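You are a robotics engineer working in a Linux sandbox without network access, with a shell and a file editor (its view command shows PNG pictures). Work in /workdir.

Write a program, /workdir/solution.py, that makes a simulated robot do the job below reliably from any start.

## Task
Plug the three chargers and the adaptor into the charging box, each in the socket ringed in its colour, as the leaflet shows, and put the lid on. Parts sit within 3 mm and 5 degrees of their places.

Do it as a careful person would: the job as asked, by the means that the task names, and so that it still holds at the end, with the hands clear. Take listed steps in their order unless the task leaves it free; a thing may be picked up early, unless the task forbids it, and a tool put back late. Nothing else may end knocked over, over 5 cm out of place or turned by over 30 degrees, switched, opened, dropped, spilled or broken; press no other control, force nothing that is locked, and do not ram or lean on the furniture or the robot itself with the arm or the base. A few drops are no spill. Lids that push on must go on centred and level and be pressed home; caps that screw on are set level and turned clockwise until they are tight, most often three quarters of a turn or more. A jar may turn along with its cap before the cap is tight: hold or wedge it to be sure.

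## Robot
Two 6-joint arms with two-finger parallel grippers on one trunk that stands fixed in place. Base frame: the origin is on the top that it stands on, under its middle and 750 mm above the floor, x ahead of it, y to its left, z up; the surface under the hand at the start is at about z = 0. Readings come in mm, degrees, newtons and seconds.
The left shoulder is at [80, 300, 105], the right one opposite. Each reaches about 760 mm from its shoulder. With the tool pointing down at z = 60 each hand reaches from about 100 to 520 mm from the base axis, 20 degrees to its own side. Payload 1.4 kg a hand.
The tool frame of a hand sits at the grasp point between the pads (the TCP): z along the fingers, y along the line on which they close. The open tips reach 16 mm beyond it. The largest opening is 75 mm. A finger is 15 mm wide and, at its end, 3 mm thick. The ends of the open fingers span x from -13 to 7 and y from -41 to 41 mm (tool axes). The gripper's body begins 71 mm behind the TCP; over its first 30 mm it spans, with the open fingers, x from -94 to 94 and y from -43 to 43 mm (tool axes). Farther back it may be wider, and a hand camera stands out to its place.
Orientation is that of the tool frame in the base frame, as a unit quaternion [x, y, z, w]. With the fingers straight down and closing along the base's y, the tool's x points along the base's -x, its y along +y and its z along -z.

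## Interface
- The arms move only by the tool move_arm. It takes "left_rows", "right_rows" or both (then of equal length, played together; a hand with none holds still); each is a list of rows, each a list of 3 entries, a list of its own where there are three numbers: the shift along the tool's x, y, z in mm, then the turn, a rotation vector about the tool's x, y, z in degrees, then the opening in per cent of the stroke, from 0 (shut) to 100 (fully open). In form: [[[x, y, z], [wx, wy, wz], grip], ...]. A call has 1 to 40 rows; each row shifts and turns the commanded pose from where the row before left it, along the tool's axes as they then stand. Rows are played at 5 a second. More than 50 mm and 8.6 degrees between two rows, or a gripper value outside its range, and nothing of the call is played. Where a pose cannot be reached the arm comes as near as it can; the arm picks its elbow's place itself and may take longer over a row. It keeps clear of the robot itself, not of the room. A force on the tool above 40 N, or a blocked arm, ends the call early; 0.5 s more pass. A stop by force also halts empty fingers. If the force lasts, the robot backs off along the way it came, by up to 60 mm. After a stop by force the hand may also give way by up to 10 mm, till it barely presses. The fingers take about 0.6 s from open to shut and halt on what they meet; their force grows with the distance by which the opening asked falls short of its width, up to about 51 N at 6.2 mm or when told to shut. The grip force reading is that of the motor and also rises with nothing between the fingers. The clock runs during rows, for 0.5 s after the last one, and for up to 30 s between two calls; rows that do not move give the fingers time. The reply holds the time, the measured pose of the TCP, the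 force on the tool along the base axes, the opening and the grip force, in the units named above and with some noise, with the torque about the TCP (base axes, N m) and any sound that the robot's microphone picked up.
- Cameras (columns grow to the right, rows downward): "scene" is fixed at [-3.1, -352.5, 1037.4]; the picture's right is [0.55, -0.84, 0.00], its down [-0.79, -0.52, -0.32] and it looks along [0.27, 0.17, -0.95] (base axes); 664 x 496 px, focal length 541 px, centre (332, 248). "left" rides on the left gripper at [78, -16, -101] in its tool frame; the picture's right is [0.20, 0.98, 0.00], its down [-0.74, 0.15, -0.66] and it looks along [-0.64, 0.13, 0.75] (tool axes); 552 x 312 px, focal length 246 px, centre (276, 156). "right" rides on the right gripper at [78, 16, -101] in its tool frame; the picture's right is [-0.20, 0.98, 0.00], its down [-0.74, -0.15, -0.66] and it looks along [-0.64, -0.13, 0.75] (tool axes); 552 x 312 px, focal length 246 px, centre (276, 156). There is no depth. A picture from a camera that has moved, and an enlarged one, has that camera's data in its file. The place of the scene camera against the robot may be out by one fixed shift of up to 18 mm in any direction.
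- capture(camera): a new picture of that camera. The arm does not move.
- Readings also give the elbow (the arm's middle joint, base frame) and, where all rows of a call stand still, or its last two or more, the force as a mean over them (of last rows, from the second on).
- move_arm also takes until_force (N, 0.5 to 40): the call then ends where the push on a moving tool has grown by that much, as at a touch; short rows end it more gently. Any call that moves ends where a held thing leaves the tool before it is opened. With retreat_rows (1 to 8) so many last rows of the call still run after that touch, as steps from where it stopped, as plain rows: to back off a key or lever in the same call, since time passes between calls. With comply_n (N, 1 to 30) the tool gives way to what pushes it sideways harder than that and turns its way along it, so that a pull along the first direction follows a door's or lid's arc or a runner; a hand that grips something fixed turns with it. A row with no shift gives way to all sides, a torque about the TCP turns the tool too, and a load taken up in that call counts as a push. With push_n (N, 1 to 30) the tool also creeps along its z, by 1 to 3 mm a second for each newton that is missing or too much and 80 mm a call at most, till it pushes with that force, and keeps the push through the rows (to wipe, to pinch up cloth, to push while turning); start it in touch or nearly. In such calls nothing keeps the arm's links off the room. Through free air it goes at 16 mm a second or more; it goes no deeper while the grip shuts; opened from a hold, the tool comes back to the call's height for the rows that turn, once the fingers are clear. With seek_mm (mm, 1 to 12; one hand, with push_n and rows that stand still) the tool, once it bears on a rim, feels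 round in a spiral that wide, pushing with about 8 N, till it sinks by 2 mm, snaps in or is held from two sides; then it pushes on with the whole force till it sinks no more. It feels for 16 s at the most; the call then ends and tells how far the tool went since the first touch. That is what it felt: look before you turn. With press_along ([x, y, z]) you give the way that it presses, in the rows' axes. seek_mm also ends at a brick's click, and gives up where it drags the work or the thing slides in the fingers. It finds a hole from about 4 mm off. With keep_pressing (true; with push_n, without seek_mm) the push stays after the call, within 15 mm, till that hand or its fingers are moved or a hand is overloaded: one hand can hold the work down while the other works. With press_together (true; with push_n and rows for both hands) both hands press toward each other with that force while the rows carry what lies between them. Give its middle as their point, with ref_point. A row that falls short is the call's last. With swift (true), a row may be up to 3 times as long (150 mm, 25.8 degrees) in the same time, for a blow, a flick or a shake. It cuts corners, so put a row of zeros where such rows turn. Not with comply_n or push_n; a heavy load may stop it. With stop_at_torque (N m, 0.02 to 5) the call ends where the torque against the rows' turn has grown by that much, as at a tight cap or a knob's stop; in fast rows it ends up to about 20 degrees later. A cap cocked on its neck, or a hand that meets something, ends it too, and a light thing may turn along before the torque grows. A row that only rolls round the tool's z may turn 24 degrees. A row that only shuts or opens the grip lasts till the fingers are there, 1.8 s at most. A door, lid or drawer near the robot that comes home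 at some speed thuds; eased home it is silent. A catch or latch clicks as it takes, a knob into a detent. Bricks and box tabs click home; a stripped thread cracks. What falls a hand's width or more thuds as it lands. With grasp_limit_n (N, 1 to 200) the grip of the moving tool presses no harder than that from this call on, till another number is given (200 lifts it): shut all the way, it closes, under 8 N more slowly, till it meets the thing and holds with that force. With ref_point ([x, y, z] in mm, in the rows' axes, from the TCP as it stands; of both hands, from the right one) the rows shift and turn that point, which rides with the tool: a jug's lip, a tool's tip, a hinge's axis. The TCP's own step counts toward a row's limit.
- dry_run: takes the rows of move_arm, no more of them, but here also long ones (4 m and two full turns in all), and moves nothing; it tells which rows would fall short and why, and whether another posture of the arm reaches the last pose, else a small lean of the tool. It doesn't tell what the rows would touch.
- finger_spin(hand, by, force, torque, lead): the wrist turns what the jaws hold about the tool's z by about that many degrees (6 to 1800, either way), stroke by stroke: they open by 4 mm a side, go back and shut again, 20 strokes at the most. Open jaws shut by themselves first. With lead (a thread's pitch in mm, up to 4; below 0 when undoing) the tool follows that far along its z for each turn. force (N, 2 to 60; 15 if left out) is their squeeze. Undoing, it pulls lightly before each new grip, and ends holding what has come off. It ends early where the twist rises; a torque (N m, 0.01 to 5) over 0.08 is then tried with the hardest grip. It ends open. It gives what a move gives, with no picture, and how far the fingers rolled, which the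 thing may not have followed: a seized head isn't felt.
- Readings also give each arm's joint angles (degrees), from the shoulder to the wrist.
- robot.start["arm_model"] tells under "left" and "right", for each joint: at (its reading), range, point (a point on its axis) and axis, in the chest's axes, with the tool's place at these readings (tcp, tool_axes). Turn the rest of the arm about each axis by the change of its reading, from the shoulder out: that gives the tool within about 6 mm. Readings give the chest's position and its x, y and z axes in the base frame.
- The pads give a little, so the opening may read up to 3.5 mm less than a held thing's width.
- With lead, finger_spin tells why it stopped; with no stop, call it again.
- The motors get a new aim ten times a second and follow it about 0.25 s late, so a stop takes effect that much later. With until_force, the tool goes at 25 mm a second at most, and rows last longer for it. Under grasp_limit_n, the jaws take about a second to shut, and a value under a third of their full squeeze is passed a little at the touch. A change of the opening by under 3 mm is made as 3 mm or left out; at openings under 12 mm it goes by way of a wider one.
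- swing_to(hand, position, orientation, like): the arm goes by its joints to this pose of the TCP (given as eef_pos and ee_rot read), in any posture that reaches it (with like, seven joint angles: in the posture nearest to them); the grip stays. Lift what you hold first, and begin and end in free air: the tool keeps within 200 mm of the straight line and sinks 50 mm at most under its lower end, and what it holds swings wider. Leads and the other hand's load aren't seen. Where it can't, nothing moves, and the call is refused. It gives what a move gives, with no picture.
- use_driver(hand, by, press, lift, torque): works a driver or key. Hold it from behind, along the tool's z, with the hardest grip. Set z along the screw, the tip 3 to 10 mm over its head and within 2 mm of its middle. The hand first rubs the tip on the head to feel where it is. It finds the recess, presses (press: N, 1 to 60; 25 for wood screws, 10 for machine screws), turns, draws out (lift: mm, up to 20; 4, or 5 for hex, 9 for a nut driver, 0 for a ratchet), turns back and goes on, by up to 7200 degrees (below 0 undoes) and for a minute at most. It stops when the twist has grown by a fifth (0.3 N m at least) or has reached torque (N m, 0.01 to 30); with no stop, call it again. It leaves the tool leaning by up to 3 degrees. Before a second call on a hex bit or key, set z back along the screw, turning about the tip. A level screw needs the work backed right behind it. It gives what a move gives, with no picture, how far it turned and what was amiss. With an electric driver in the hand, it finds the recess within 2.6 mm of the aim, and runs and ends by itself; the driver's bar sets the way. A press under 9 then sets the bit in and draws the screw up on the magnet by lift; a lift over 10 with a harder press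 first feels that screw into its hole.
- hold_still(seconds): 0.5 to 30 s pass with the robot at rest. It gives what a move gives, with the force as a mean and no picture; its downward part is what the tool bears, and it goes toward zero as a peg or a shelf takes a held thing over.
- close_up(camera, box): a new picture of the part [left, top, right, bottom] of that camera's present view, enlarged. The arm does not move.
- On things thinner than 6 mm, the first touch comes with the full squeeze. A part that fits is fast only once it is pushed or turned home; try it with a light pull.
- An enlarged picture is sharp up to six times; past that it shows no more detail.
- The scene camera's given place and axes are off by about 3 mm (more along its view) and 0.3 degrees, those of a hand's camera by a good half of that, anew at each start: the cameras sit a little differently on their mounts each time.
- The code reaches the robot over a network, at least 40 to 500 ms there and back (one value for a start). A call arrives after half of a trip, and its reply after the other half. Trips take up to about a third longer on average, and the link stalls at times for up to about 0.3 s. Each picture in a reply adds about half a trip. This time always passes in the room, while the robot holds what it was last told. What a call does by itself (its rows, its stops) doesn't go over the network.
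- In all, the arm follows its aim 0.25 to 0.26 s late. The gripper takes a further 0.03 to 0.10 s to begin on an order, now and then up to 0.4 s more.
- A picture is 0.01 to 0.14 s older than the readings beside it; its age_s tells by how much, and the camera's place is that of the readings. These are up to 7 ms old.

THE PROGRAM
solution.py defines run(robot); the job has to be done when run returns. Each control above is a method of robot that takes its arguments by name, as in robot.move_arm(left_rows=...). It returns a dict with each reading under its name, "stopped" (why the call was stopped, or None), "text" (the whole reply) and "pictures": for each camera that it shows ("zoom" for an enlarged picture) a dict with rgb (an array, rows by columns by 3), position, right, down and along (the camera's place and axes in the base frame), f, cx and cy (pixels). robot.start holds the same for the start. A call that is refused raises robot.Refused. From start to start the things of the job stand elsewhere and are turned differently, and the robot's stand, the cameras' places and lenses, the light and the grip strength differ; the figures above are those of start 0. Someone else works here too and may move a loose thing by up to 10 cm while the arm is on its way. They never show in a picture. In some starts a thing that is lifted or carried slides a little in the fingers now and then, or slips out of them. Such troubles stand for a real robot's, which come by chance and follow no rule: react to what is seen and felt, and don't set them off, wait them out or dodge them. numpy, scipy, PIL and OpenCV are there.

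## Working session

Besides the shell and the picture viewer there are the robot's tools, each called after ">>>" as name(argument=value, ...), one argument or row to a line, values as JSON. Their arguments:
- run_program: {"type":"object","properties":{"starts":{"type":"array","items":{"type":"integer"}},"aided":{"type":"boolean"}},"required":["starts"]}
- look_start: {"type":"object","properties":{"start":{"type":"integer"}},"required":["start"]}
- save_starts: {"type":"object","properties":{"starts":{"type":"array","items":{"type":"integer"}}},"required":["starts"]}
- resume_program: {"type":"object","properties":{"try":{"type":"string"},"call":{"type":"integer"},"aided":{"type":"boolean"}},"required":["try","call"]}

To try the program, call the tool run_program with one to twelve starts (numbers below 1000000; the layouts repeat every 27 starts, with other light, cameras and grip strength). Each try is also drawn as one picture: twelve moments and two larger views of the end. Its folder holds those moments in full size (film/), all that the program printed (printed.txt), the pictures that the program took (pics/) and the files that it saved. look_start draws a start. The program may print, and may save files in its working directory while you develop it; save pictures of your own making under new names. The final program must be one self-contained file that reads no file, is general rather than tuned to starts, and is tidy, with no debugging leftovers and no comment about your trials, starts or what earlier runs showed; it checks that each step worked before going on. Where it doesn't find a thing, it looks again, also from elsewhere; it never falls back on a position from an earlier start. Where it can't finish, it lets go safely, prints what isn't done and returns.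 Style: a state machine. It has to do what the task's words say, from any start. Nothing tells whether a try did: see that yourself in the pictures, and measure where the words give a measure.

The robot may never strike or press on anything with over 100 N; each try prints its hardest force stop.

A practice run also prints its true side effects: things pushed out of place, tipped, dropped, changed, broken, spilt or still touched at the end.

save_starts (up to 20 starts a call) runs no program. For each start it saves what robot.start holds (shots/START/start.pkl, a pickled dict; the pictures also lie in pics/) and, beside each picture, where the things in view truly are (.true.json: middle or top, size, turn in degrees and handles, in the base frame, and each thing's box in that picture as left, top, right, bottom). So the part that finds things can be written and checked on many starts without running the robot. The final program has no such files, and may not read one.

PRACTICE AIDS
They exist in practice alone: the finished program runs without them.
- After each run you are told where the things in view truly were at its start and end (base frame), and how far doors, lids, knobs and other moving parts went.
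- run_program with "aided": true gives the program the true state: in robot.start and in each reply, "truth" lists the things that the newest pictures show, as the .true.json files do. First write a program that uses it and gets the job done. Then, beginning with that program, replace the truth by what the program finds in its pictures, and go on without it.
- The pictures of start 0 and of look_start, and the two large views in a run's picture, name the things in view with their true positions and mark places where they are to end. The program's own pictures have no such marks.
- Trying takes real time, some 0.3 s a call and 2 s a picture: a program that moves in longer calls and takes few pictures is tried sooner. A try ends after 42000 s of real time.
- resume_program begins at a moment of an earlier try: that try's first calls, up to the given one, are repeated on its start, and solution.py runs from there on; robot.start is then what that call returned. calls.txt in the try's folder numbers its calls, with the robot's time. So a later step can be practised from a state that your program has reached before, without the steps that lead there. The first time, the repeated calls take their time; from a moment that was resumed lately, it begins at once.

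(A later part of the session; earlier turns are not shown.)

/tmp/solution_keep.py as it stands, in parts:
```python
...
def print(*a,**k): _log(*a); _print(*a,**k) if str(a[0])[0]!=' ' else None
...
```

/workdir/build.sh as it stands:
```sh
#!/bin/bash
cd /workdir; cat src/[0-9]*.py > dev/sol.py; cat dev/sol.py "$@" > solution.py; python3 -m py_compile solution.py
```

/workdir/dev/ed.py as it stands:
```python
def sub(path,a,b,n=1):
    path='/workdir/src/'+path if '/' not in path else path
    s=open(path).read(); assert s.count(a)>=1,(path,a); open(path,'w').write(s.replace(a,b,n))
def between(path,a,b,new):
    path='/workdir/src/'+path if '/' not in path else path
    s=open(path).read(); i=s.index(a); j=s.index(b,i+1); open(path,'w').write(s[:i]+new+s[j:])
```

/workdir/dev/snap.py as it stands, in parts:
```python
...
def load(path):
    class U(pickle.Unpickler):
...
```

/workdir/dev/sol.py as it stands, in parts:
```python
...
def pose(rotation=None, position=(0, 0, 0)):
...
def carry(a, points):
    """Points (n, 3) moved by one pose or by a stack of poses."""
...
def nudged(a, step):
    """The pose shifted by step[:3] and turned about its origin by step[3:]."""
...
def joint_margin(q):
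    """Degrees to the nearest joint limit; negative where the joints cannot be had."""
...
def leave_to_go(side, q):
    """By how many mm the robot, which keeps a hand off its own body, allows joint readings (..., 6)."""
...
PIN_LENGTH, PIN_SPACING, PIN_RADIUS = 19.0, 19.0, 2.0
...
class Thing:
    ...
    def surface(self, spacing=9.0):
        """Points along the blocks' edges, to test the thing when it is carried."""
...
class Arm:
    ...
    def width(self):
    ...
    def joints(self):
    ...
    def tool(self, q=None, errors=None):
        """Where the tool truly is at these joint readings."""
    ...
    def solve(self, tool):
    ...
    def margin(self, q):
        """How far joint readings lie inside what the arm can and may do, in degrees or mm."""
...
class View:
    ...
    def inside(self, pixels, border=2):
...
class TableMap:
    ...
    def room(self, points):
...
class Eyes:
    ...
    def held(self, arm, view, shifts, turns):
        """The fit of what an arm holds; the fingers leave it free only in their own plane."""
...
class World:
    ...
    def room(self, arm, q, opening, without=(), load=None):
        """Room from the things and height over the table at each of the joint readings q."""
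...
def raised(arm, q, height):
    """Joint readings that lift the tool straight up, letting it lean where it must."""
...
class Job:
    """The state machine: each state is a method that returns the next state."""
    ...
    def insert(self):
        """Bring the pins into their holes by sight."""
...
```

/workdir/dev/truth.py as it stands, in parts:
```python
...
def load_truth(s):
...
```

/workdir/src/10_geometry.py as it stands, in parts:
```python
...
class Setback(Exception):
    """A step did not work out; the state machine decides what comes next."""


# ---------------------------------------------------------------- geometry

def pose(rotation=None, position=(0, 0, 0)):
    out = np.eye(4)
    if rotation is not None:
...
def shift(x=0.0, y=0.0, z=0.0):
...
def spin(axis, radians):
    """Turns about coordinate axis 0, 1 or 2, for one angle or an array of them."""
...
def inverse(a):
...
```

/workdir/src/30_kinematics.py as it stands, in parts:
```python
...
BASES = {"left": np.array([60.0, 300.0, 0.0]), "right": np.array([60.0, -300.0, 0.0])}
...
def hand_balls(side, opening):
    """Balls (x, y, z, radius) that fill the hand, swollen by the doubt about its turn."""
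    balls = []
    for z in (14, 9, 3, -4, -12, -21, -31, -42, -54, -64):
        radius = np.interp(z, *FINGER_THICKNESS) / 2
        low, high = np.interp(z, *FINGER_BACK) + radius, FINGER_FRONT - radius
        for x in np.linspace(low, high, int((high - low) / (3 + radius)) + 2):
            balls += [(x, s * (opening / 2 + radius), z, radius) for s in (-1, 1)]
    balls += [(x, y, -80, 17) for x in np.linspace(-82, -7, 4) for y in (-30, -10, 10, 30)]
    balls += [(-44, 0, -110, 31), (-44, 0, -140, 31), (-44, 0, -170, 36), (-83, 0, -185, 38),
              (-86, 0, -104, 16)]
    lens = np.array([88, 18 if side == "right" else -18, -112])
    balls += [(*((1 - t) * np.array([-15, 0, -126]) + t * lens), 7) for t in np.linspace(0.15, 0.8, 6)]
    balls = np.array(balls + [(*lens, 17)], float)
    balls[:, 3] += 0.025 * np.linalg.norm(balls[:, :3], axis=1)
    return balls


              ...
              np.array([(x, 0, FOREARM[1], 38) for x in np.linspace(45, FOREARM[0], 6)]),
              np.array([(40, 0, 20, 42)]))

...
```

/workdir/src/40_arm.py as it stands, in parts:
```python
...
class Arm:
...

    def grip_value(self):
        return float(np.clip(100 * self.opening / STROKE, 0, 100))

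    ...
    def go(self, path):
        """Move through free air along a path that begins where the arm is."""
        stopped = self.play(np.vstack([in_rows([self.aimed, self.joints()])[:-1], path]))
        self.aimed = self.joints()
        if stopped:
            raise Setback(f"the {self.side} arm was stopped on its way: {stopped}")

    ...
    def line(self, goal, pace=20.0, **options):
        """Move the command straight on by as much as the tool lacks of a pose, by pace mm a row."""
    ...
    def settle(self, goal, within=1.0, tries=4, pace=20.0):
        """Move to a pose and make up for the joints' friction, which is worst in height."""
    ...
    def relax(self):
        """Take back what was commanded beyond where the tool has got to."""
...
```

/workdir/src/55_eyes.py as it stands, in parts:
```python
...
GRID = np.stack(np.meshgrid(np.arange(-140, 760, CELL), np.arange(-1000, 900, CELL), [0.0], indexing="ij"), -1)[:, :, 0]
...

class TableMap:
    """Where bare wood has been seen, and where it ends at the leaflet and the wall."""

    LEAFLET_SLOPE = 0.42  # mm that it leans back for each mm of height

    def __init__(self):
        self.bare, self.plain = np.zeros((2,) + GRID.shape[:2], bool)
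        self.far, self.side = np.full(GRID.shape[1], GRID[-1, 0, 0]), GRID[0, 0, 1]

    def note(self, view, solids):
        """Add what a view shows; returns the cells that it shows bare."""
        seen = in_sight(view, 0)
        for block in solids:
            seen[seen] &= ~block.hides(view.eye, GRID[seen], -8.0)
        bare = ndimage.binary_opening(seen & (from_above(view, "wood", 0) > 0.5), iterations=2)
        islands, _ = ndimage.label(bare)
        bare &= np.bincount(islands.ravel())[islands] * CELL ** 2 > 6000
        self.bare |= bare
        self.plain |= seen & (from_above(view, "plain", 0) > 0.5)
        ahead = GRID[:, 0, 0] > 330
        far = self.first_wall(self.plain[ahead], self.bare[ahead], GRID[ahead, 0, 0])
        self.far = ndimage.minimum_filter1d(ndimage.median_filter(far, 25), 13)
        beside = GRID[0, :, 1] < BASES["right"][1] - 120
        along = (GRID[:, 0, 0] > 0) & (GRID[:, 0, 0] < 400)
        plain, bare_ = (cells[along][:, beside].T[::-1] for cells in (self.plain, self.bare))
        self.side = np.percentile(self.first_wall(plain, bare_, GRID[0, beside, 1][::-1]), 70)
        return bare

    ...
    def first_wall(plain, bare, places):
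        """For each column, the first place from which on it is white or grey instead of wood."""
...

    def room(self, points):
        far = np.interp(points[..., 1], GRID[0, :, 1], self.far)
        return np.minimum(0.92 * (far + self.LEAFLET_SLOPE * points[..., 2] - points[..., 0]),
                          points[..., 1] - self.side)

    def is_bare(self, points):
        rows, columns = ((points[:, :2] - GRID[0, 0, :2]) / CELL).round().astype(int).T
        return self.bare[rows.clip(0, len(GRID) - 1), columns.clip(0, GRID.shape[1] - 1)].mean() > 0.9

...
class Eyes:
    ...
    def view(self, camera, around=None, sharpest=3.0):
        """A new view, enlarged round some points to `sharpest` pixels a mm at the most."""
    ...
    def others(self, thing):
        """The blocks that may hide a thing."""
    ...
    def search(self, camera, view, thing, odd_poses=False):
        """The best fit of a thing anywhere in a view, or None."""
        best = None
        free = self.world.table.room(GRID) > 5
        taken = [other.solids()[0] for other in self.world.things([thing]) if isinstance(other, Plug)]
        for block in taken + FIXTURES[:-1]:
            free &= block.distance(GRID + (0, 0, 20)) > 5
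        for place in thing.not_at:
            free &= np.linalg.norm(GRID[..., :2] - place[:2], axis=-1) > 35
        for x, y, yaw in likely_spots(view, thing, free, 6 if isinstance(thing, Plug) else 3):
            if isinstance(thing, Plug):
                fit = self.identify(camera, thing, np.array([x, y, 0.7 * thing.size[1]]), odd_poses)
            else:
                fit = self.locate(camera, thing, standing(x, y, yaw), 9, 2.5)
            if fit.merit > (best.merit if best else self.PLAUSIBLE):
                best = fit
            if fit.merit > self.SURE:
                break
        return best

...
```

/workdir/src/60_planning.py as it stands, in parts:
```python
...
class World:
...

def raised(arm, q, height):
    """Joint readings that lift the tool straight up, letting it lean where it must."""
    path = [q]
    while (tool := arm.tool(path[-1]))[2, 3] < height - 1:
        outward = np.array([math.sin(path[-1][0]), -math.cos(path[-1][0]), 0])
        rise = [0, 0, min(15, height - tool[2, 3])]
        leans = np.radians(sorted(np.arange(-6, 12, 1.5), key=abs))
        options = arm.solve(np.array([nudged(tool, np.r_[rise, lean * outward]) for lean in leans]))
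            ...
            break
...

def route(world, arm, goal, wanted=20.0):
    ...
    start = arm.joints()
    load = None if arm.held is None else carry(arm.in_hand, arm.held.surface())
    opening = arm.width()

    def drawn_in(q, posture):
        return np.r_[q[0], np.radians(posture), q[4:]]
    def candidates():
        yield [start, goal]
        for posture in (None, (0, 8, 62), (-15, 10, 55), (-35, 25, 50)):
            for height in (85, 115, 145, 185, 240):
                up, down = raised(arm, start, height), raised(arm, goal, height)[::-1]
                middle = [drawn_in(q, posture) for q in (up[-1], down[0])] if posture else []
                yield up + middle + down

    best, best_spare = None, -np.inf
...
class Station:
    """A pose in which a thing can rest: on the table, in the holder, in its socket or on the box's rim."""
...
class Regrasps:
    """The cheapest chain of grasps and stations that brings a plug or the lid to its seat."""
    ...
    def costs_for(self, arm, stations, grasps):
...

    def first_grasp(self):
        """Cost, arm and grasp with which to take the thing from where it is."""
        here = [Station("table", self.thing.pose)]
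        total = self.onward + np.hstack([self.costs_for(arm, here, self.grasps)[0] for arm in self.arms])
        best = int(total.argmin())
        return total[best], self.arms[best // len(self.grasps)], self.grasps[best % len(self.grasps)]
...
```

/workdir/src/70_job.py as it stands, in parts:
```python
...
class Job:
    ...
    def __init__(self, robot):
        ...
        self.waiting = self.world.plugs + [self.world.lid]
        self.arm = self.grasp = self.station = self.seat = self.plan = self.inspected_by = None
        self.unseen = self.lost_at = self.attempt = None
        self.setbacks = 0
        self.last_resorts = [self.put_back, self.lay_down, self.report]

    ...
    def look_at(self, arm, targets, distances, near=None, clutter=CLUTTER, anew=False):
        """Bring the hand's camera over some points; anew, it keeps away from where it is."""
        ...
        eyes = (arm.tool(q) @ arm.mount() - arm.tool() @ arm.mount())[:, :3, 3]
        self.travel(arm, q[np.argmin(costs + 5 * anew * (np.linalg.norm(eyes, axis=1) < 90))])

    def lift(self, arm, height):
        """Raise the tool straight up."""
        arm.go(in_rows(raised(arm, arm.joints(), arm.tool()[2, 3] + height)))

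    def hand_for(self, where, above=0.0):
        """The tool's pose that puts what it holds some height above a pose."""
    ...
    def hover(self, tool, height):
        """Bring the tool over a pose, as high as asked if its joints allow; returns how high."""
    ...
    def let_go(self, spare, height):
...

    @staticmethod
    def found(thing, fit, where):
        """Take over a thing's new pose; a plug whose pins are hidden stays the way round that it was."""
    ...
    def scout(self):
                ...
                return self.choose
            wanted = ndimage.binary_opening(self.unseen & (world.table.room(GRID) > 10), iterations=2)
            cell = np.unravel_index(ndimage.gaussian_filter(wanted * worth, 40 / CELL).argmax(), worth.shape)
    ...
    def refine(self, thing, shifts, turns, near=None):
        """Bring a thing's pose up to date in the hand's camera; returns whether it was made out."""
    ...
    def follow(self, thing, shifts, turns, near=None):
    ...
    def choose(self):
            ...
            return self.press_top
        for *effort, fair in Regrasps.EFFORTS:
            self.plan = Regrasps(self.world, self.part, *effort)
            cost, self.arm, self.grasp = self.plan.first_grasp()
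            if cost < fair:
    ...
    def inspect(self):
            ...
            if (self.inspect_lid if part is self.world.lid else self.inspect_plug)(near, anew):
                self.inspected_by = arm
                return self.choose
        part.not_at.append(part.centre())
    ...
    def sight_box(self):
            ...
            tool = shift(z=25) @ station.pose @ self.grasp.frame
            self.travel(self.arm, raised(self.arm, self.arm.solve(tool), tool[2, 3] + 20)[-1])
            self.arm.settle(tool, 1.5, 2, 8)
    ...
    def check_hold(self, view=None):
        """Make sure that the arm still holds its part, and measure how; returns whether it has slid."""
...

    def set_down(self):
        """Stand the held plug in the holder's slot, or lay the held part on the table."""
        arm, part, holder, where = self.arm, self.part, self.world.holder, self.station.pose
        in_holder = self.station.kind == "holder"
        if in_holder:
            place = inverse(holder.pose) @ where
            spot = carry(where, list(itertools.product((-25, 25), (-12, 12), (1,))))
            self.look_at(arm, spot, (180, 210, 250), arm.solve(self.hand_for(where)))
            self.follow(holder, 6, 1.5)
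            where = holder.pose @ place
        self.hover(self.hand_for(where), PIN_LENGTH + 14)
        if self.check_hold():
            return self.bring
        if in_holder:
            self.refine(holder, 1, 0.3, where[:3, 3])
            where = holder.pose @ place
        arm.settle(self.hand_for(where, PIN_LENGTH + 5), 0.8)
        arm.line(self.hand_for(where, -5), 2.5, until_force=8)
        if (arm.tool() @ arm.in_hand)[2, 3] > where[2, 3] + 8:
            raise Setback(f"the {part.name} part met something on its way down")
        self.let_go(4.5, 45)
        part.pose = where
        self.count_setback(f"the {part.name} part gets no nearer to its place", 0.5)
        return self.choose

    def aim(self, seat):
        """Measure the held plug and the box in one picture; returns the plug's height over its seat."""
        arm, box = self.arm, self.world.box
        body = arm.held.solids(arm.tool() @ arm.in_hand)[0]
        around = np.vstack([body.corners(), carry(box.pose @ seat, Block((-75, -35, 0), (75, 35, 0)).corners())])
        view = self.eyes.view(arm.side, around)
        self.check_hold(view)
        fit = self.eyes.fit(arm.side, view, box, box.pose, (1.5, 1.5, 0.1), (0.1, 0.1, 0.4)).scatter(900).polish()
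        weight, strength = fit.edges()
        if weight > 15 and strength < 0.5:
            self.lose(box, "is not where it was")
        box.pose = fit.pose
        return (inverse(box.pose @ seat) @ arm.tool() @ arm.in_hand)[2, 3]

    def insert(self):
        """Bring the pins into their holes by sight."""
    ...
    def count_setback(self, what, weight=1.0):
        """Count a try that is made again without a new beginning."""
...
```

View /workdir/view/a.png

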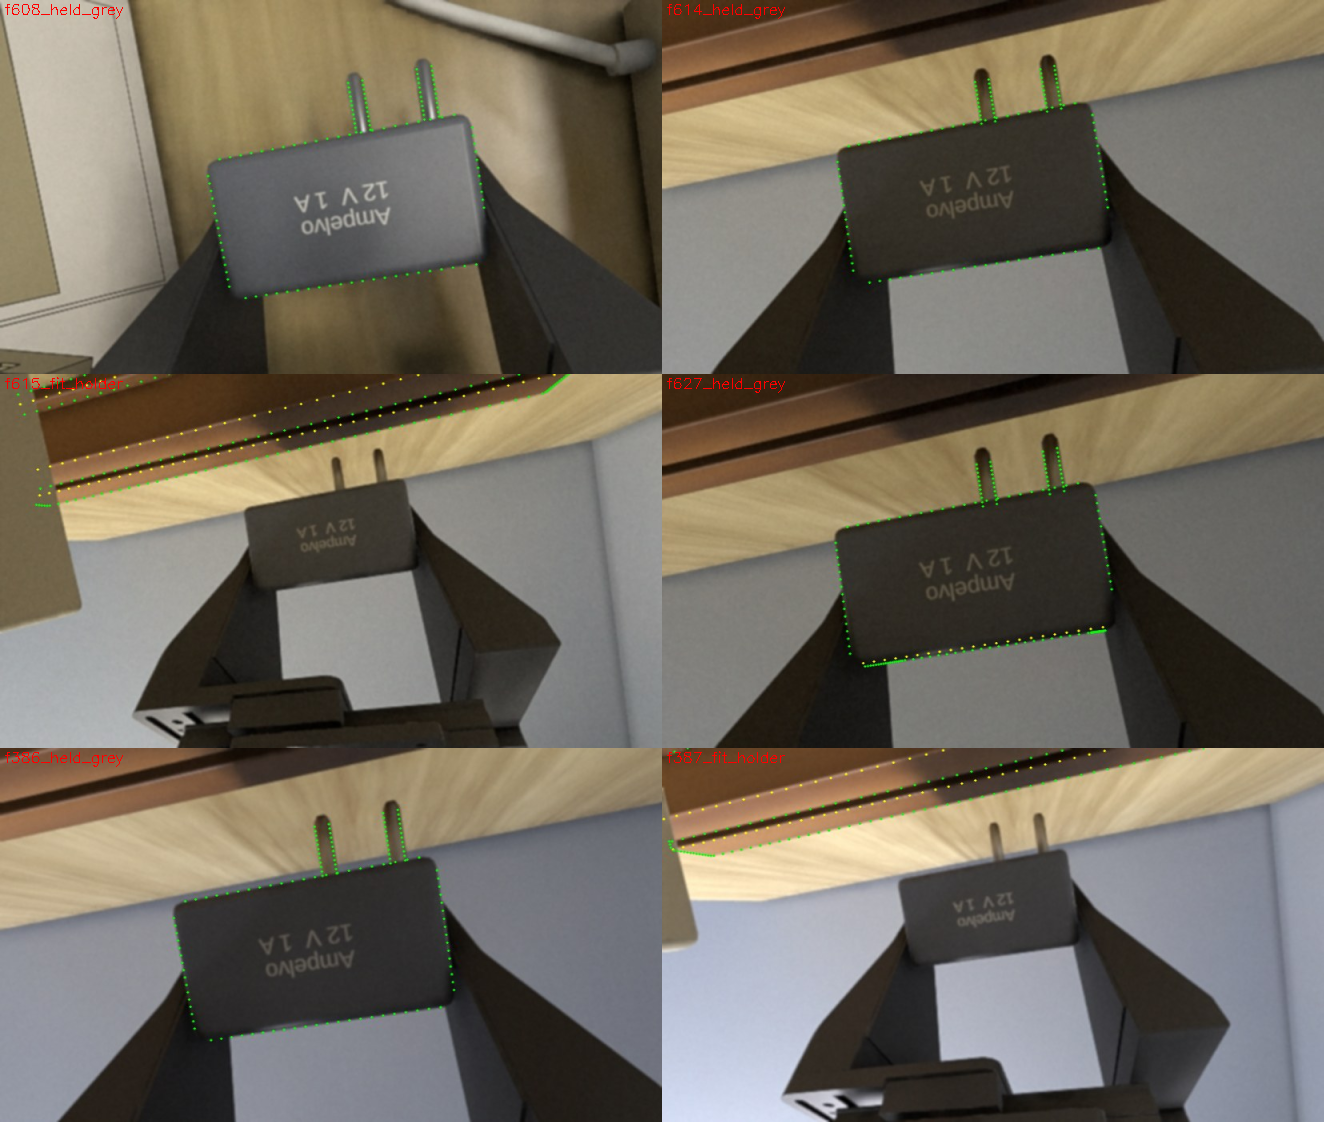

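```bash
cd /workdir && cat dev/snap.py; ls runs/037_start15/pics | head -8; ls runs/037_start26/pics | head -4; python3 dev/mont.py view/a.png 2 0.9 $(ls runs/037_start15/pics/*scene*.png | head -2 | tail -1) $(ls runs/037_start26/pics/*scene*.png | head -2| tail -1)
```

```text
import sys,pickle,zlib,io; sys.path.insert(0,'/workdir/dev')
import sol; from sol import *
np.set_printoptions(precision=1,suppress=True,linewidth=170)
def load(path):
    class U(pickle.Unpickler):
        def persistent_load(s,i): return None if i=='robot' else getattr(sol,i)
    job,n,calls,truth=U(io.BytesIO(zlib.decompress(open(path,'rb').read()))).load(); return job
def tilt(T): return round(math.degrees(math.atan2(T[2,0],-T[2,2])))
def chain(job,p=None):
    w=job.world; p=p or job.part; keep=p.pose; out=''
    r=Regrasps(w,p,True,0)
    for k in range(5):
        c,arm,g=r.first_grasp()
        if not np.isfinite(c): out+=' NONE'; break
        c2,stn=r.next_station(arm,g); c0=grasp_costs(w,arm,p,[Station('table',p.pose)],[g])[0,0]; c1=grasp_costs(w,arm,p,[stn],[g])[0,0]
        out+=f"\n ({c:.1f}) {arm.side[0].upper()} w{g.width} {tilt(p.pose@g.frame)}[{c0:.1f}] > {stn.kind} {stn.pose[:2,3].round()} yaw {heading(stn.pose):.0f} {tilt(stn.pose@g.frame)}[{c1:.1f}] q{np.degrees(arm.solve(stn.pose@g.frame)).round()}"; p.pose=stn.pose
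        if stn.final: break
    p.pose=keep; return out
if __name__=='__main__':
    for f in sys.argv[1:]: print(f,chain(load(f)))
000_left.json
000_left.png
000_right.json
000_right.png
000_scene.json
000_scene.png
001_scene.json
001_scene.png
000_left.json
000_left.png
000_right.json
000_right.png
```

View /workdir/view/a.png

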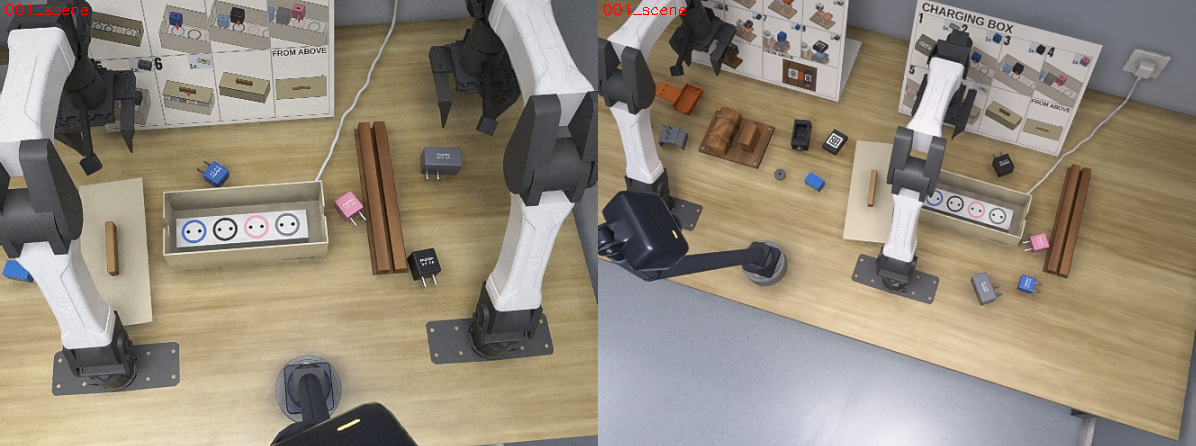

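```bash
cd /workdir && ./build.sh dev/tail.py && ls runs/037_start8/snap_2[0-6]* | tr '\n' ' '; grep -n "" runs/037_start8/log.txt | awk -F'[][]' '$2>=200 && $2<=262' | cut -d: -f2- | tr -s ' ' | cut -c1-170 | grep -v " cal "; cat dev/plantest.py
```

```text
runs/037_start8/snap_205_check_plug.bin runs/037_start8/snap_206_choose.bin runs/037_start8/snap_206_inspect.bin runs/037_start8/snap_206_next_part.bin runs/037_start8/snap_223_choose.bin runs/037_start8/snap_223_inspect.bin runs/037_start8/snap_227_choose.bin runs/037_start8/snap_227_inspect.bin runs/037_start8/snap_231_choose.bin runs/037_start8/snap_231_inspect.bin runs/037_start8/snap_235_choose.bin runs/037_start8/snap_235_inspect.bin runs/037_start8/snap_239_choose.bin runs/037_start8/snap_239_inspect.bin runs/037_start8/snap_243_choose.bin runs/037_start8/snap_244_take.bin runs/037_start8/snap_252_bring.bin runs/037_start8/snap_253_set_down.bin runs/037_start8/snap_260_withdraw.bin runs/037_start8/snap_264_bring.bin runs/037_start8/snap_264_choose.bin runs/037_start8/snap_265_set_down.bin [200] move {} [ 0.9 -0.6 15.2] [0.4 0.2 0.4] []
[201] move {} [ 0.7 2.1 19.9] [-2.6 -2. -0.7] ['heard: snap']
[205] == check_plug t=397 real=397
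[206] fit black m0.50 sh0.69 st0.85 li0.98 ha0.86 pin0/0.00 moved [ 1.1 -0.5 -1.6] [1.1 0.6 0.6] err [ 3.4 1.3 -0.5]
[206] == next_part t=397 real=398
[206] == choose t=397 real=398
[206] == inspect t=397 real=415
[209] fit box m0.58 sh0.48 st0.85 li0.91 moved [ -0.2 -19.6 8.2] [-2.9 -1.9 -0.9] err [ 1.9 -17.4 9.1]
[212] fit box m0.69 sh0.69 st0.86 li0.96 moved [0.1 2.2 3.9] [ 0. 0.3 -0. ] err [2.2 4.4 4.9]
[214] fit box m0.59 sh0.46 st0.86 li0.94 moved [-0.2 -0.3 -0.5] [-0.8 0.3 0.2] err [2. 1.9 0.5]
[216] fit box m0.51 sh0.50 st0.76 li0.88 moved [-1. -2.9 0.5] [-0.2 -0.2 0.1] err [ 1.2 -0.6 1.5]
[218] fit box m0.65 sh0.69 st0.83 li0.94 moved [-0.6 1. -0.3] [ 0.1 0.2 -0.3] err [1.6 3.2 0.6]
[220] fit box m0.65 sh0.69 st0.82 li0.95 moved [-0.2 0.5 1. ] [ 0. 0.1 -0.1] err [1.9 2.8 2. ]
[220] errors [ 0.1 0.8 0.4 2.2 0.6 -0.8] [11.6 3.5 1.5] [ 0.2 -0.6 0. ] [-0.8 1.5 -0.6] res [2.1 0.6]
[223] identify pink m0.61 sh0.97 st0.83 li0.75 ha0.16 pin48/0.85 moved [0.3 0.9 0.6] [-0.7 -0.1 -0.3] err [ 3.4 -0.7 2. ]
[223] == choose t=459 real=459
[223] == inspect t=459 real=473
[227] identify pink m0.82 sh1.00 st0.94 li0.97 ha0.21 pin48/0.92 moved [ 0.3 0.2 -0.5] [0. 0.1 0.2] err [-2. 1.7 -0.2]
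[227] == choose t=489 real=491
[227] == inspect t=489 real=507
[231] identify pink m0.60 sh0.97 st0.83 li0.73 ha0.16 pin48/0.85 moved [0.2 1.7 0.9] [-0.5 0.3 -0.6] err [ 1.4 -0.9 2. ]
[231] == choose t=518 real=524
[231] == inspect t=518 real=538
[235] identify pink m0.82 sh1.00 st0.93 li0.97 ha0.20 pin48/0.91 moved [ 0. 0.3 -0.9] [-0.1 0.1 -1.1] err [-2.1 2.1 -0.4]
[235] == choose t=548 real=556
[235] == inspect t=548 real=573
[239] identify pink m0.60 sh0.97 st0.84 li0.73 ha0.16 pin48/0.84 moved [0.2 1.3 0.2] [-0.6 -0.3 -0.8] err [ 1.2 -0.9 1.8]
[239] == choose t=577 real=589
[239] == inspect t=577 real=604
[243] identify pink m0.82 sh1.00 st0.93 li0.97 ha0.20 pin48/0.90 moved [ 0.1 0.7 -0.9] [ 0.1 0.2 -1.5] err [-2.1 1.9 0.1]
[243] == choose t=607 real=620
[244] == take pink right w36 tilt -4 q[ 47. -13. 52. 71. 4. -89.] t=607 real=642
[247] fit pink m0.62 sh0.84 st0.82 li0.89 ha0.21 pin24/0.62 moved [-2.1 -0.8 0.5] [-0.2 0.2 -0.4] err [-4.2 1. 0.7]
[248] settle 1 [ 0.2 0.7 -0.3] [ 0.3 -0. -0.2]
[249] move {'until_force': 14} [ 0.1 -0.6 1.3] [-0.1 0. -0.1] []
[250] fit pink m0.56 sh0.72 st0.79 li0.88 ha0.20 pin17/0.37 moved [ 0.3 0.9 -0.2] [-0.1 0. -0.3] err [-3.9 1.9 0.5]
[250] settle 0 [ 0.1 0.2 -2.2] [-0.3 0.4 -0.4]
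[252] == bring t=635 real=652
[253] == set_down table [ 316. -450. 14.] tilt -2 q[-36. 27. 6. 72. 14. -53.] t=635 real=657
[259] settle 4 [ 0.3 -0.9 1.3] [-0.2 -0.1 0.1]
[260] move {'until_force': 8} [0. 0.5 0.4] [ 0.1 -0.6 -0.5] ["stopped in row 11 (right hand): the force on the tool changed by as much as was asked; the commanded pose no
[260] !! SETBACK the pink part met something on its way down
[260] == withdraw t=657 real=676
from fake import *
for s in map(int,sys.argv[1:]):
    w,arms=setup(s)
    out=f'{s} by{w.table.box[1]:.0f}:'; t0=time.time()
    for p in w.plugs+[w.lid]:
        if p.pose is None: out+=f' |{p.name[:3]} ?'; continue
        out+=f' |{p.name[:3]}'
        for k in range(5):
            for wt,lw,sk,fair in Regrasps.EFFORTS:
                r=Regrasps(w,p,wt,lw,sk); c,arm,g=r.first_grasp()
                if c<fair: break
            out+="*"*(lw>0)+"!"*sk
            if not np.isfinite(c): out+=' NONE'; p.pose=w.seats(p)[0]; break
            c2,stn=r.next_station(arm,g)
            out+=(f'({c:.0f})' if k==0 else '')+f" {arm.side[0].upper()}{'' if p is w.lid else 'W' if g.width==p.size[0] else 'T'}{tilt(p.pose@g.frame)}>{stn.kind[0]}{tilt(stn.pose@g.frame)}"; p.pose=stn.pose
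            if stn.final: break
    print(out,f'{time.time()-t0:.0f}s',flush=True)
```

```bash
cd /workdir/dev && cat > /tmp/t.py <<'E'
import sys; sys.path.insert(0,'/workdir/dev')
from snap import *
j=load('/workdir/runs/037_start8/snap_253_set_down.bin'); w=j.world; a=j.arm
print('box',w.box.pose[:3,3],'tool',a.tool()[:3,3],np.degrees(a.joints()))
load_=carry(a.in_hand,a.held.surface())
p=raised(a,a.joints(),240)
for q in p: print(np.degrees(q),a.tool(q)[:3,3],a.margin(q),leave_to_go(a.side,q),w.room(a,q,a.width(),load=load_))
q=p[-1]; tool=a.tool(q); outward = np.array([math.sin(q[0]), -math.cos(q[0]), 0])
for lean in range(-24,25,4):
    o=a.solve(nudged(tool,np.r_[0,0,15,np.radians(lean)*outward])); print(lean,np.degrees(o),joint_margin(o),leave_to_go(a.side,o),w.room(a,o,a.width(),load=load_))
E
python3 /tmp/t.py
```

```text
box [ 272.1 -117.8    0.9] tool [ 152.6 -249.4   65.5] [ 46.6  -9.4  43.   83.4   4.6 -88.8]
[ 46.6  -9.4  43.   83.4   4.6 -88.8] [ 152.6 -249.4   65.5] 1.744359756369171 1.744359756369171 (array([1.7]), array([32.1]))
-24 [ 46.9  12.4  33.4  95.3   4.3 -88.8] -7.3130947191002695 9.324451273912757 (array([5.4]), array([44.4]))
-20 [ 46.8   8.7  34.4  93.9   4.4 -88.8] -5.944869888346368 8.620265127384272 (array([8.6]), array([44.4]))
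-16 [ 46.8   5.   35.5  92.6   4.4 -88.8] -4.578632965736899 7.617202307794244 (array([7.6]), array([44.6]))
-12 [ 46.7   1.2  36.6  91.2   4.4 -88.8] -3.2195006199606504 6.305176746968897 (array([6.3]), array([45.]))
-8 [ 46.7  -2.7  37.8  89.9   4.4 -88.8] -1.8729027342671003 4.6758851949335565 (array([4.7]), array([45.5]))
-4 [ 46.6  -6.6  39.1  88.5   4.5 -88.8] -0.5446062418171765 2.723141273070283 (array([2.7]), array([46.2]))
0 [ 46.5 -10.6  40.4  87.2   4.5 -88.9] 0.7592578592876131 0.6993966825609093 (array([0.7]), array([47.1]))
4 [ 46.5 -14.6  41.7  86.    4.6 -88.9] 2.0321643695330462 -1.067156617255847 (array([-1.1]), array([48.1]))
8 [ 46.4 -18.7  43.   84.7   4.6 -88.9] 3.2671608100614304 -2.531853325414666 (array([-2.5]), array([48.5]))
12 [ 46.3 -22.9  44.4  83.5   4.6 -88.9] 4.456831702846458 -3.6535082528222986 (array([-3.7]), array([47.4]))
16 [ 46.3 -27.1  45.8  82.4   4.7 -88.9] 5.593260581954612 -4.398291199330494 (array([-4.4]), array([46.3]))
20 [ 46.2 -31.5  47.2  81.3   4.7 -89. ] 6.667990026595006 -4.7445965041628995 (array([-4.7]), array([44.9]))
24 [ 46.  -35.9  48.6  80.3   4.8 -89. ] 7.671979506164408 -5.776303698101174 (array([-5.8]), array([43.8]))
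```

```bash
cd /workdir && cp -r src /tmp/src_ctx7_start && cat > /tmp/e.py <<'E'
import sys; sys.path.insert(0,'/workdir/dev')
from ed import *
# 1 wrist motor
sub('30_kinematics.py','''(-44, 0, -170, 36), (-83, 0, -185, 38),
              (-86, 0, -104, 16)]''','''(-44, 0, -170, 36), (-86, 0, -104, 16)]''')
sub('30_kinematics.py','np.array([(40, 0, 20, 42)]))','np.array([(40, 0, 20, 42), (68, 0, 44, 44)]))')
# 2 side wall
between('55_eyes.py','class TableMap:','    def note(','''class TableMap:
    """Where bare wood has been seen, and where it ends at the leaflet and at the wall on the right."""

    LEAFLET_SLOPE = 0.42  # mm that it leans back for each mm of height
    BESIDE = BASES["right"][1] - 120  # the right arm stands in at least this much free space

    def __init__(self):
        self.bare, self.plain = np.zeros((2,) + GRID.shape[:2], bool)
        self.far = np.full(GRID.shape[1], GRID[-1, 0, 0])
        self.side, self.known = GRID[0, 0, 1], self.BESIDE  # y of the wall, and of the last wood in sight
        self.keep_off = 12.0

''')
between('55_eyes.py','        beside = GRID[0, :, 1] <','    @staticmethod\n    def first_wall','''        beside = GRID[0, :, 1] < self.BESIDE
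        along = (GRID[:, 0, 0] > 0) & (GRID[:, 0, 0] < 400)
        plain, wood = (cells[along][:, beside].T[::-1] for cells in (self.plain, self.bare))
        places = GRID[0, beside, 1][::-1]
        self.side = np.percentile(self.first_wall(plain, wood, places), 70)
        self.known = np.percentile(np.where(wood, places[:, None], self.BESIDE).min(0), 20)
        return bare

''')
between('55_eyes.py','    def room(self, points):','    def is_bare','''    def inside(self, points):
        """How far points lie inside the leaflet and the wall, as far as these have been seen."""
        far = np.interp(points[..., 1], GRID[0, :, 1], self.far)
        return np.minimum(0.92 * (far + self.LEAFLET_SLOPE * points[..., 2] - points[..., 0]),
                          points[..., 1] - self.side)

    def room(self, points):
        """Room for an arm: the wall may begin wherever the wood in sight ends."""
        return np.minimum(self.inside(points), points[..., 1] - max(self.side, self.known) - self.keep_off)

    def ends_unseen(self, points):
        """Whether the wood in sight ends near some points, though no wall has been seen there."""
        return self.known > self.side + 30 and points[:, 1].min() < self.known + 260

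''')
sub('55_eyes.py','free = self.world.table.room(GRID) > 5','free = self.world.table.inside(GRID) > 5')
sub('70_job.py','world.table.room(GRID) > 10','world.table.inside(GRID) > 10')
sub('70_job.py','''(np.linalg.norm(eyes, axis=1) < 90))])
''','''(np.linalg.norm(eyes, axis=1) < 90))])
        if self.world.table.ends_unseen(targets):
            self.world.table.note(self.eyes.view(arm.side), self.eyes.others(None))
''')
sub('10_geometry.py','''comes next."""

''','''comes next."""


class Blocked(Setback):
    """An arm has met something where the way was thought to be free."""

''')
sub('40_arm.py','raise Setback(f"the {self.side} arm was stopped on its way','raise Blocked(f"the {self.side} arm was stopped on its way')
sub('70_job.py','''        self.inspected_by = None
        if self.setbacks < self.PATIENCE:''','''        self.inspected_by = None
        if isinstance(setback, Blocked):
            self.world.table.keep_off = min(self.world.table.keep_off + 15, 60)
        if self.setbacks < self.PATIENCE:''')
# 4 raised
between('60_planning.py','def raised(','    def drawn_in','''def raised(world, arm, q, height):
    """Joint readings that lift the tool straight up; it leans and drifts only where it must."""
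    ways = np.array(sorted(itertools.product((0, 4, 9, 15), (0, -8, 8), np.arange(-6, 12, 1.5)), key=np.linalg.norm))
    path = [q]
    while (tool := arm.tool(path[-1]))[2, 3] < height - 1:
        outward, rise = spin(2, path[-1][0])[:3, :3], min(15, height - tool[2, 3])
        options = arm.solve(np.array([nudged(tool, np.r_[outward @ (out, aside, rise), outward @ (0, -math.radians(lean), 0)])
                                      for out, aside, lean in ways]))
        fine = arm.margin(options) >= min(2.5, arm.margin(path[-1]))
        options = options[fine]
        if len(options) and not fine[0]:
            room = world.room(arm, np.vstack([path[-1], options]), arm.width(), load=arm.load())[0]
            options = options[room[1:] > min(room[0] - 1, 6)]
        if not len(options):
            break
        path.append(options[0])
    return path


def route(world, arm, goal, wanted=20.0):
    """Rows to the joint readings `goal` along the lowest path with room to spare."""
    start, load, opening = arm.joints(), arm.load(), arm.width()

''')
sub('60_planning.py','''        for posture in (None, (0, 8, 62), (-15, 10, 55), (-35, 25, 50)):
            for height in (85, 115, 145, 185, 240):
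                up, down = raised(arm, start, height), raised(arm, goal, height)[::-1]
                middle = [drawn_in(q, posture) for q in (up[-1], down[0])] if posture else []
                yield up + middle + down
''','''        climbs = [raised(world, arm, q, 240) for q in (start, goal)]
        for posture in (None, (0, 8, 62), (-15, 10, 55), (-35, 25, 50)):
            for height in (85, 115, 145, 185, 240):
                up, down = (climb[:1 + (arm.tool(np.array(climb))[:, 2, 3] < height - 7).sum()] for climb in climbs)
                middle = [drawn_in(q, posture) for q in (up[-1], down[-1])] if posture else []
                yield up + middle + down[::-1]
''')
sub('60_planning.py','''    load = None if arm.held is None else carry(arm.in_hand, arm.held.surface())
    room, height = world.room(arm, q, arm.width(), load=load)''','''    room, height = world.room(arm, q, arm.width(), load=arm.load())''')
sub('40_arm.py','''    def grip_value(self):''','''    def load(self):
        """Points on what the hand holds, in the tool's frame, or None."""
        return None if self.held is None else carry(self.in_hand, self.held.surface())

    def grip_value(self):''')
sub('70_job.py','raised(arm, arm.joints(), arm.tool()[2, 3] + height)','raised(self.world, arm, arm.joints(), arm.tool()[2, 3] + height)')
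sub('70_job.py','raised(self.arm, self.arm.solve(tool), tool[2, 3] + 20)','raised(self.world, self.arm, self.arm.solve(tool), tool[2, 3] + 20)')
# 3 set down
between('70_job.py','    def set_down(self):','    def aim(self, seat):','''    def set_down(self):
        """Stand the held plug in the holder's slot, or lay the held part on the table."""
        arm, part, holder, where = self.arm, self.part, self.world.holder, self.station.pose
        in_holder = self.station.kind == "holder"
        if in_holder:
            place = inverse(holder.pose) @ where
            spot = carry(where, list(itertools.product((-25, 25), (-12, 12), (1,))))
            self.look_at(arm, spot, (180, 210, 250), arm.solve(self.hand_for(where)))
            self.follow(holder, 6, 1.5)
            where = holder.pose @ place
        self.hover(self.hand_for(where), PIN_LENGTH + 14)
        if self.check_hold():
            return self.bring
        if in_holder:
            self.refine(holder, 1, 0.3, where[:3, 3])
            where = self.feel_for_slot(holder.pose @ place)
        else:
            arm.settle(self.hand_for(where, 20 + self.grasp.slack), 1.5, 2)
        arm.line(self.hand_for(where, -5), 2.5, until_force=8)
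        if self.height_over(where) > (9 if in_holder else 13 + self.grasp.slack):
            raise Setback(f"the {part.name} part met something on its way down")
        self.let_go(4.5, 45)
        part.pose = where
        self.count_setback(f"the {part.name} part gets no nearer to its place", 0.5)
        return self.choose

    def height_over(self, where):
        return (self.arm.tool() @ self.arm.in_hand - where)[2, 3]

    def feel_for_slot(self, where):
        """Dip the pins lightly, a little to either side if they meet a rail; returns the pose that they enter."""
        for aside in (0, 3.5, -3.5, 7, -7):
            tried = where @ shift(y=aside)
            self.arm.settle(self.hand_for(tried, PIN_LENGTH + 5), 0.8)
            self.arm.line(self.hand_for(tried, 5), 2.5, until_force=6)
            if self.height_over(tried) < PIN_LENGTH - 6:
                return tried
            self.arm.relax()
            self.lift(self.arm, 12)
        raise Setback(f"the {self.part.name} plug does not find the holder's slot")

''')
# ping-pong
sub('60_planning.py','''    def first_grasp(self):
        """Cost, arm and grasp with which to take the thing from where it is."""
        here = [Station("table", self.thing.pose)]
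        total = self.onward + np.hstack([self.costs_for(arm, here, self.grasps)[0] for arm in self.arms])
''','''    def first_grasp(self, favourite=None, bias=0.0):
        """Cost, arm and grasp with which to take the thing from where it is."""
        here = [Station("table", self.thing.pose)]
        total = self.onward + np.hstack([self.costs_for(arm, here, self.grasps)[0] + bias * (arm is not favourite)
                                         for arm in self.arms])
''')
sub('70_job.py','self.plan.first_grasp()','self.plan.first_grasp(self.inspected_by, bias)')
sub('70_job.py','''        for *effort, fair in Regrasps.EFFORTS:
            self.plan''','''        bias = (0, 1, 100)[min(self.inspections, 2)] if self.inspected_by else 0
        for *effort, fair in Regrasps.EFFORTS:
            self.plan''')
sub('70_job.py','''                self.inspected_by = arm
''','''                self.inspections = self.inspections + 1 if self.inspected_by else 1
                self.inspected_by = arm
                self.count_setback(f"neither arm can take the {part.name} part", self.inspections > 2)
''')
sub('70_job.py','        self.setbacks = 0\n        self.last','        self.setbacks = self.inspections = 0\n        self.last')
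E
python3 /tmp/e.py && ./build.sh dev/tail.py && cat dev/fake.py
```

```text
import sys,json,pickle,time; sys.path.insert(0,'/workdir/dev')
import sol; from sol import *
np.set_printoptions(precision=1,suppress=True,linewidth=170)
from truth import *
class FakeTable:
    def __init__(s): pass
    def room(s,p):
        far=np.where(p[...,1]>s.leaf[1]-210-40,s.leaf[0]-100,700)
        return np.minimum((far+.42*p[...,2]-p[...,0])*.92,p[...,1]-(s.box[1]-570))
    def is_bare(s,p): return True
    def bare_spots(s,r): return np.array([(x,y) for x in range(0,600,20) for y in range(int(s.box[1])-500,int(s.box[1])+300,20)],float)
sol.TableMap=FakeTable
class FL:
    def __init__(s,st): s.readings=dict(st)
def setq(arm,q):
    T=pose(None,BASES[arm.side])@link_frames(q)[3]; arm.link.readings[arm.side+'_eef_pos']=T[:3,3]; arm.link.readings[arm.side+'_ee_rot']=Rotation.from_matrix(T[:3,:3]).as_quat(); arm.aimed=q
def tilt(T): return round(math.degrees(math.atan2(T[2,0],-T[2,2])))
def setup(s):
    st=pickle.load(open(f'/workdir/shots/{s}/start.pkl','rb')); link=FL(st); arms={a:Arm(link,a) for a in BASES}; w=World(arms)
    th=load_truth(s); set_world(w,th); w.table.box=th['charging box']['centre']; w.table.leaf=th.get('leaflet0',{'centre':[w.table.box[0]+320,w.table.box[1]+50]})['centre']
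    for a in arms.values(): setq(a,a.home)
    return w,arms
```

```bash
cd /workdir/dev && python3 - <<'E'
import sys; sys.path.insert(0,'/workdir/dev')
from ed import *
sub('/workdir/dev/snap.py',"job,n,calls,truth=U(io.BytesIO(zlib.decompress(open(path,'rb').read()))).load(); return job","job,n,calls,truth=U(io.BytesIO(zlib.decompress(open(path,'rb').read()))).load(); t=job.world.table\n    if not hasattr(t,'known'): t.known=t.side; t.keep_off=12\n    job.truth=truth; return job")
sub('/workdir/dev/snap.py',"Regrasps(w,p,True,0)","Regrasps(w,p,True,0,False)")
sub('/workdir/dev/fake.py',"(s.box[1]-570))","(s.box[1]-558))")
E
cat > /tmp/t.py <<'E'
import sys,time; sys.path.insert(0,'/workdir/dev')
from snap import *
j=load('/workdir/runs/037_start8/snap_253_set_down.bin'); w=j.world; a=j.arm
t=time.time(); p=raised(w,a,a.joints(),240); print(time.time()-t)
for q in p: print(np.degrees(q),a.tool(q)[:3,3],round(a.margin(q),1),np.ravel(w.room(a,q,a.width(),load=a.load())))
t=time.time(); r=route(w,a,a.solve(j.hand_for(j.station.pose,33))); print(time.time()-t)
print(w.room(a,r,a.width(),load=a.load())[0]); print(a.tool(r)[:,2,3])
E
python3 /tmp/t.py
cat > /tmp/t2.py <<'E'
import sys,time,pickle; sys.path.insert(0,'/workdir/dev')
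import sol; from sol import *
from truth import *
class R: pass
for s in range(27):
    st=pickle.load(open(f'/workdir/shots/{s}/start.pkl','rb')); r=R(); r.start=st
    r.capture=lambda camera:{'pictures':st['pictures']}
    j=Job(r); v=j.eyes.view('scene'); j.world.table.note(v,[]); th=load_truth(s); by=th['charging box']['centre'][1]
    ys=[t['centre'][1] for n,t in th.items() if 'charger' in n or 'adaptor' in n]
    print(s,'wall~',by-575,'side',j.world.table.side,'known',j.world.table.known,'things to',min(ys))
E
python3 /tmp/t2.py
```

```text
0.1265857219696045
[ 46.6  -9.4  43.   83.4   4.6 -88.8] [ 152.6 -249.4   65.5] 1.7 [ 1.7 32.1]
[ 46.5 -12.6  40.6  86.1   4.5 -88.9] [ 155.4 -246.5   80.5] 1.9 [ 3.  47.8]
[ 46.3 -22.8  40.5  85.8   4.6 -88.9] [ 158.1 -243.6   95.5] 2.2 [ 4.  62.1]
[ 46.  -30.9  39.8  85.6   4.7 -89. ] [ 160.9 -240.7  110.5] 2.4 [ 7.8 74.2]
[ 45.8 -36.9  38.5  85.4   4.8 -89.1] [ 163.6 -237.8  125.5] 2.6 [14.  87.3]
[ 45.6 -40.9  36.8  85.3   4.8 -89.2] [ 166.4 -235.   140.5] 2.7 [ 22.2 101.3]
[ 45.4 -45.5  35.3  85.3   4.9 -89.3] [ 166.4 -235.   155.5] 2.7 [ 28.5 115.7]
[ 45.1 -49.7  33.9  85.    5.  -89.5] [ 166.4 -235.   170.5] 3.0 [ 35.9 130.6]
[ 44.8 -52.2  31.9  85.    5.2 -89.7] [ 166.4 -235.   185.5] 3.0 [ 40.  145.7]
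[ 44.4 -54.4  29.9  84.7   5.3 -89.9] [ 166.4 -235.   200.5] 3.3 [ 40.  161.1]
[ 44.  -55.1  27.3  85.    5.5 -90.2] [ 166.4 -235.   215.5] 3.0 [ 40.  176.5]
[ 43.5 -55.6  24.7  85.1   5.8 -90.6] [ 166.4 -235.   230.5] 2.9 [ 40. 192.]
[ 43.1 -55.4  22.8  85.4   6.  -90.9] [ 166.4 -235.   240. ] 2.6 [ 40.  201.8]
0.260267972946167
[ 3.   3.5  4.   4.   5.9  7.8  7.8 18.  13.7 15.7 18.7 17.8 17.5 23.2 31.9 38.4 40.  40.  40.  40.  40.  40.  40.  40.  40.  40.  39.  39. ]
[ 80.5  87.9  95.5  95.5 102.9 110.5 110.5 116.  120.9 125.  128.4 131.1 133.  134.2 134.6 134.2 133.  131.  128.2 124.6 120.3 115.1 109.2 109.2  94.2  79.2  64.2  64.2]
0 wall~ -695.0 side -704.0 known -700.0 things to -419.0
1 wall~ -595.0 side -592.0 known -588.0 things to -267.0
2 wall~ -895.0 side -904.0 known -900.0 things to -638.0
3 wall~ -495.0 side -504.0 known -504.0 things to -283.0
4 wall~ -495.0 side -496.0 known -492.0 things to -272.0
5 wall~ -495.0 side -484.0 known -480.0 things to -268.0
6 wall~ -495.0 side -480.0 known -476.0 things to -277.0
7 wall~ -495.0 side -481.6 known -480.0 things to -265.0
8 wall~ -695.0 side -704.0 known -700.0 things to -463.0
9 wall~ -895.0 side -887.2 known -892.0 things to -555.0
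10 wall~ -495.0 side -488.0 known -484.0 things to -263.0
11 wall~ -695.0 side -684.0 known -680.0 things to -452.0
12 wall~ -495.0 side -500.0 known -496.0 things to -155.0
13 wall~ -895.0 side -904.0 known -900.0 things to -555.0
14 wall~ -895.0 side -896.0 known -892.0 things to -647.0
15 wall~ -495.0 side -529.6 known -496.0 things to -268.0
16 wall~ -895.0 side -884.0 known -880.0 things to -599.0
17 wall~ -495.0 side -476.0 known -476.0 things to -280.0
18 wall~ -895.0 side -888.0 known -884.0 things to -668.0
19 wall~ -695.0 side -696.0 known -692.0 things to -482.0
20 wall~ -495.0 side -484.0 known -480.0 things to -277.0
21 wall~ -795.0 side -800.0 known -796.0 things to -480.0
22 wall~ -895.0 side -888.0 known -884.0 things to -642.0
23 wall~ -495.0 side -496.0 known -492.0 things to -257.0
24 wall~ -495.0 side -488.0 known -484.0 things to -258.0
25 wall~ -545.0 side -552.0 known -548.0 things to -309.0
26 wall~ -995.0 side -1000.0 known -980.0 things to -655.0
```

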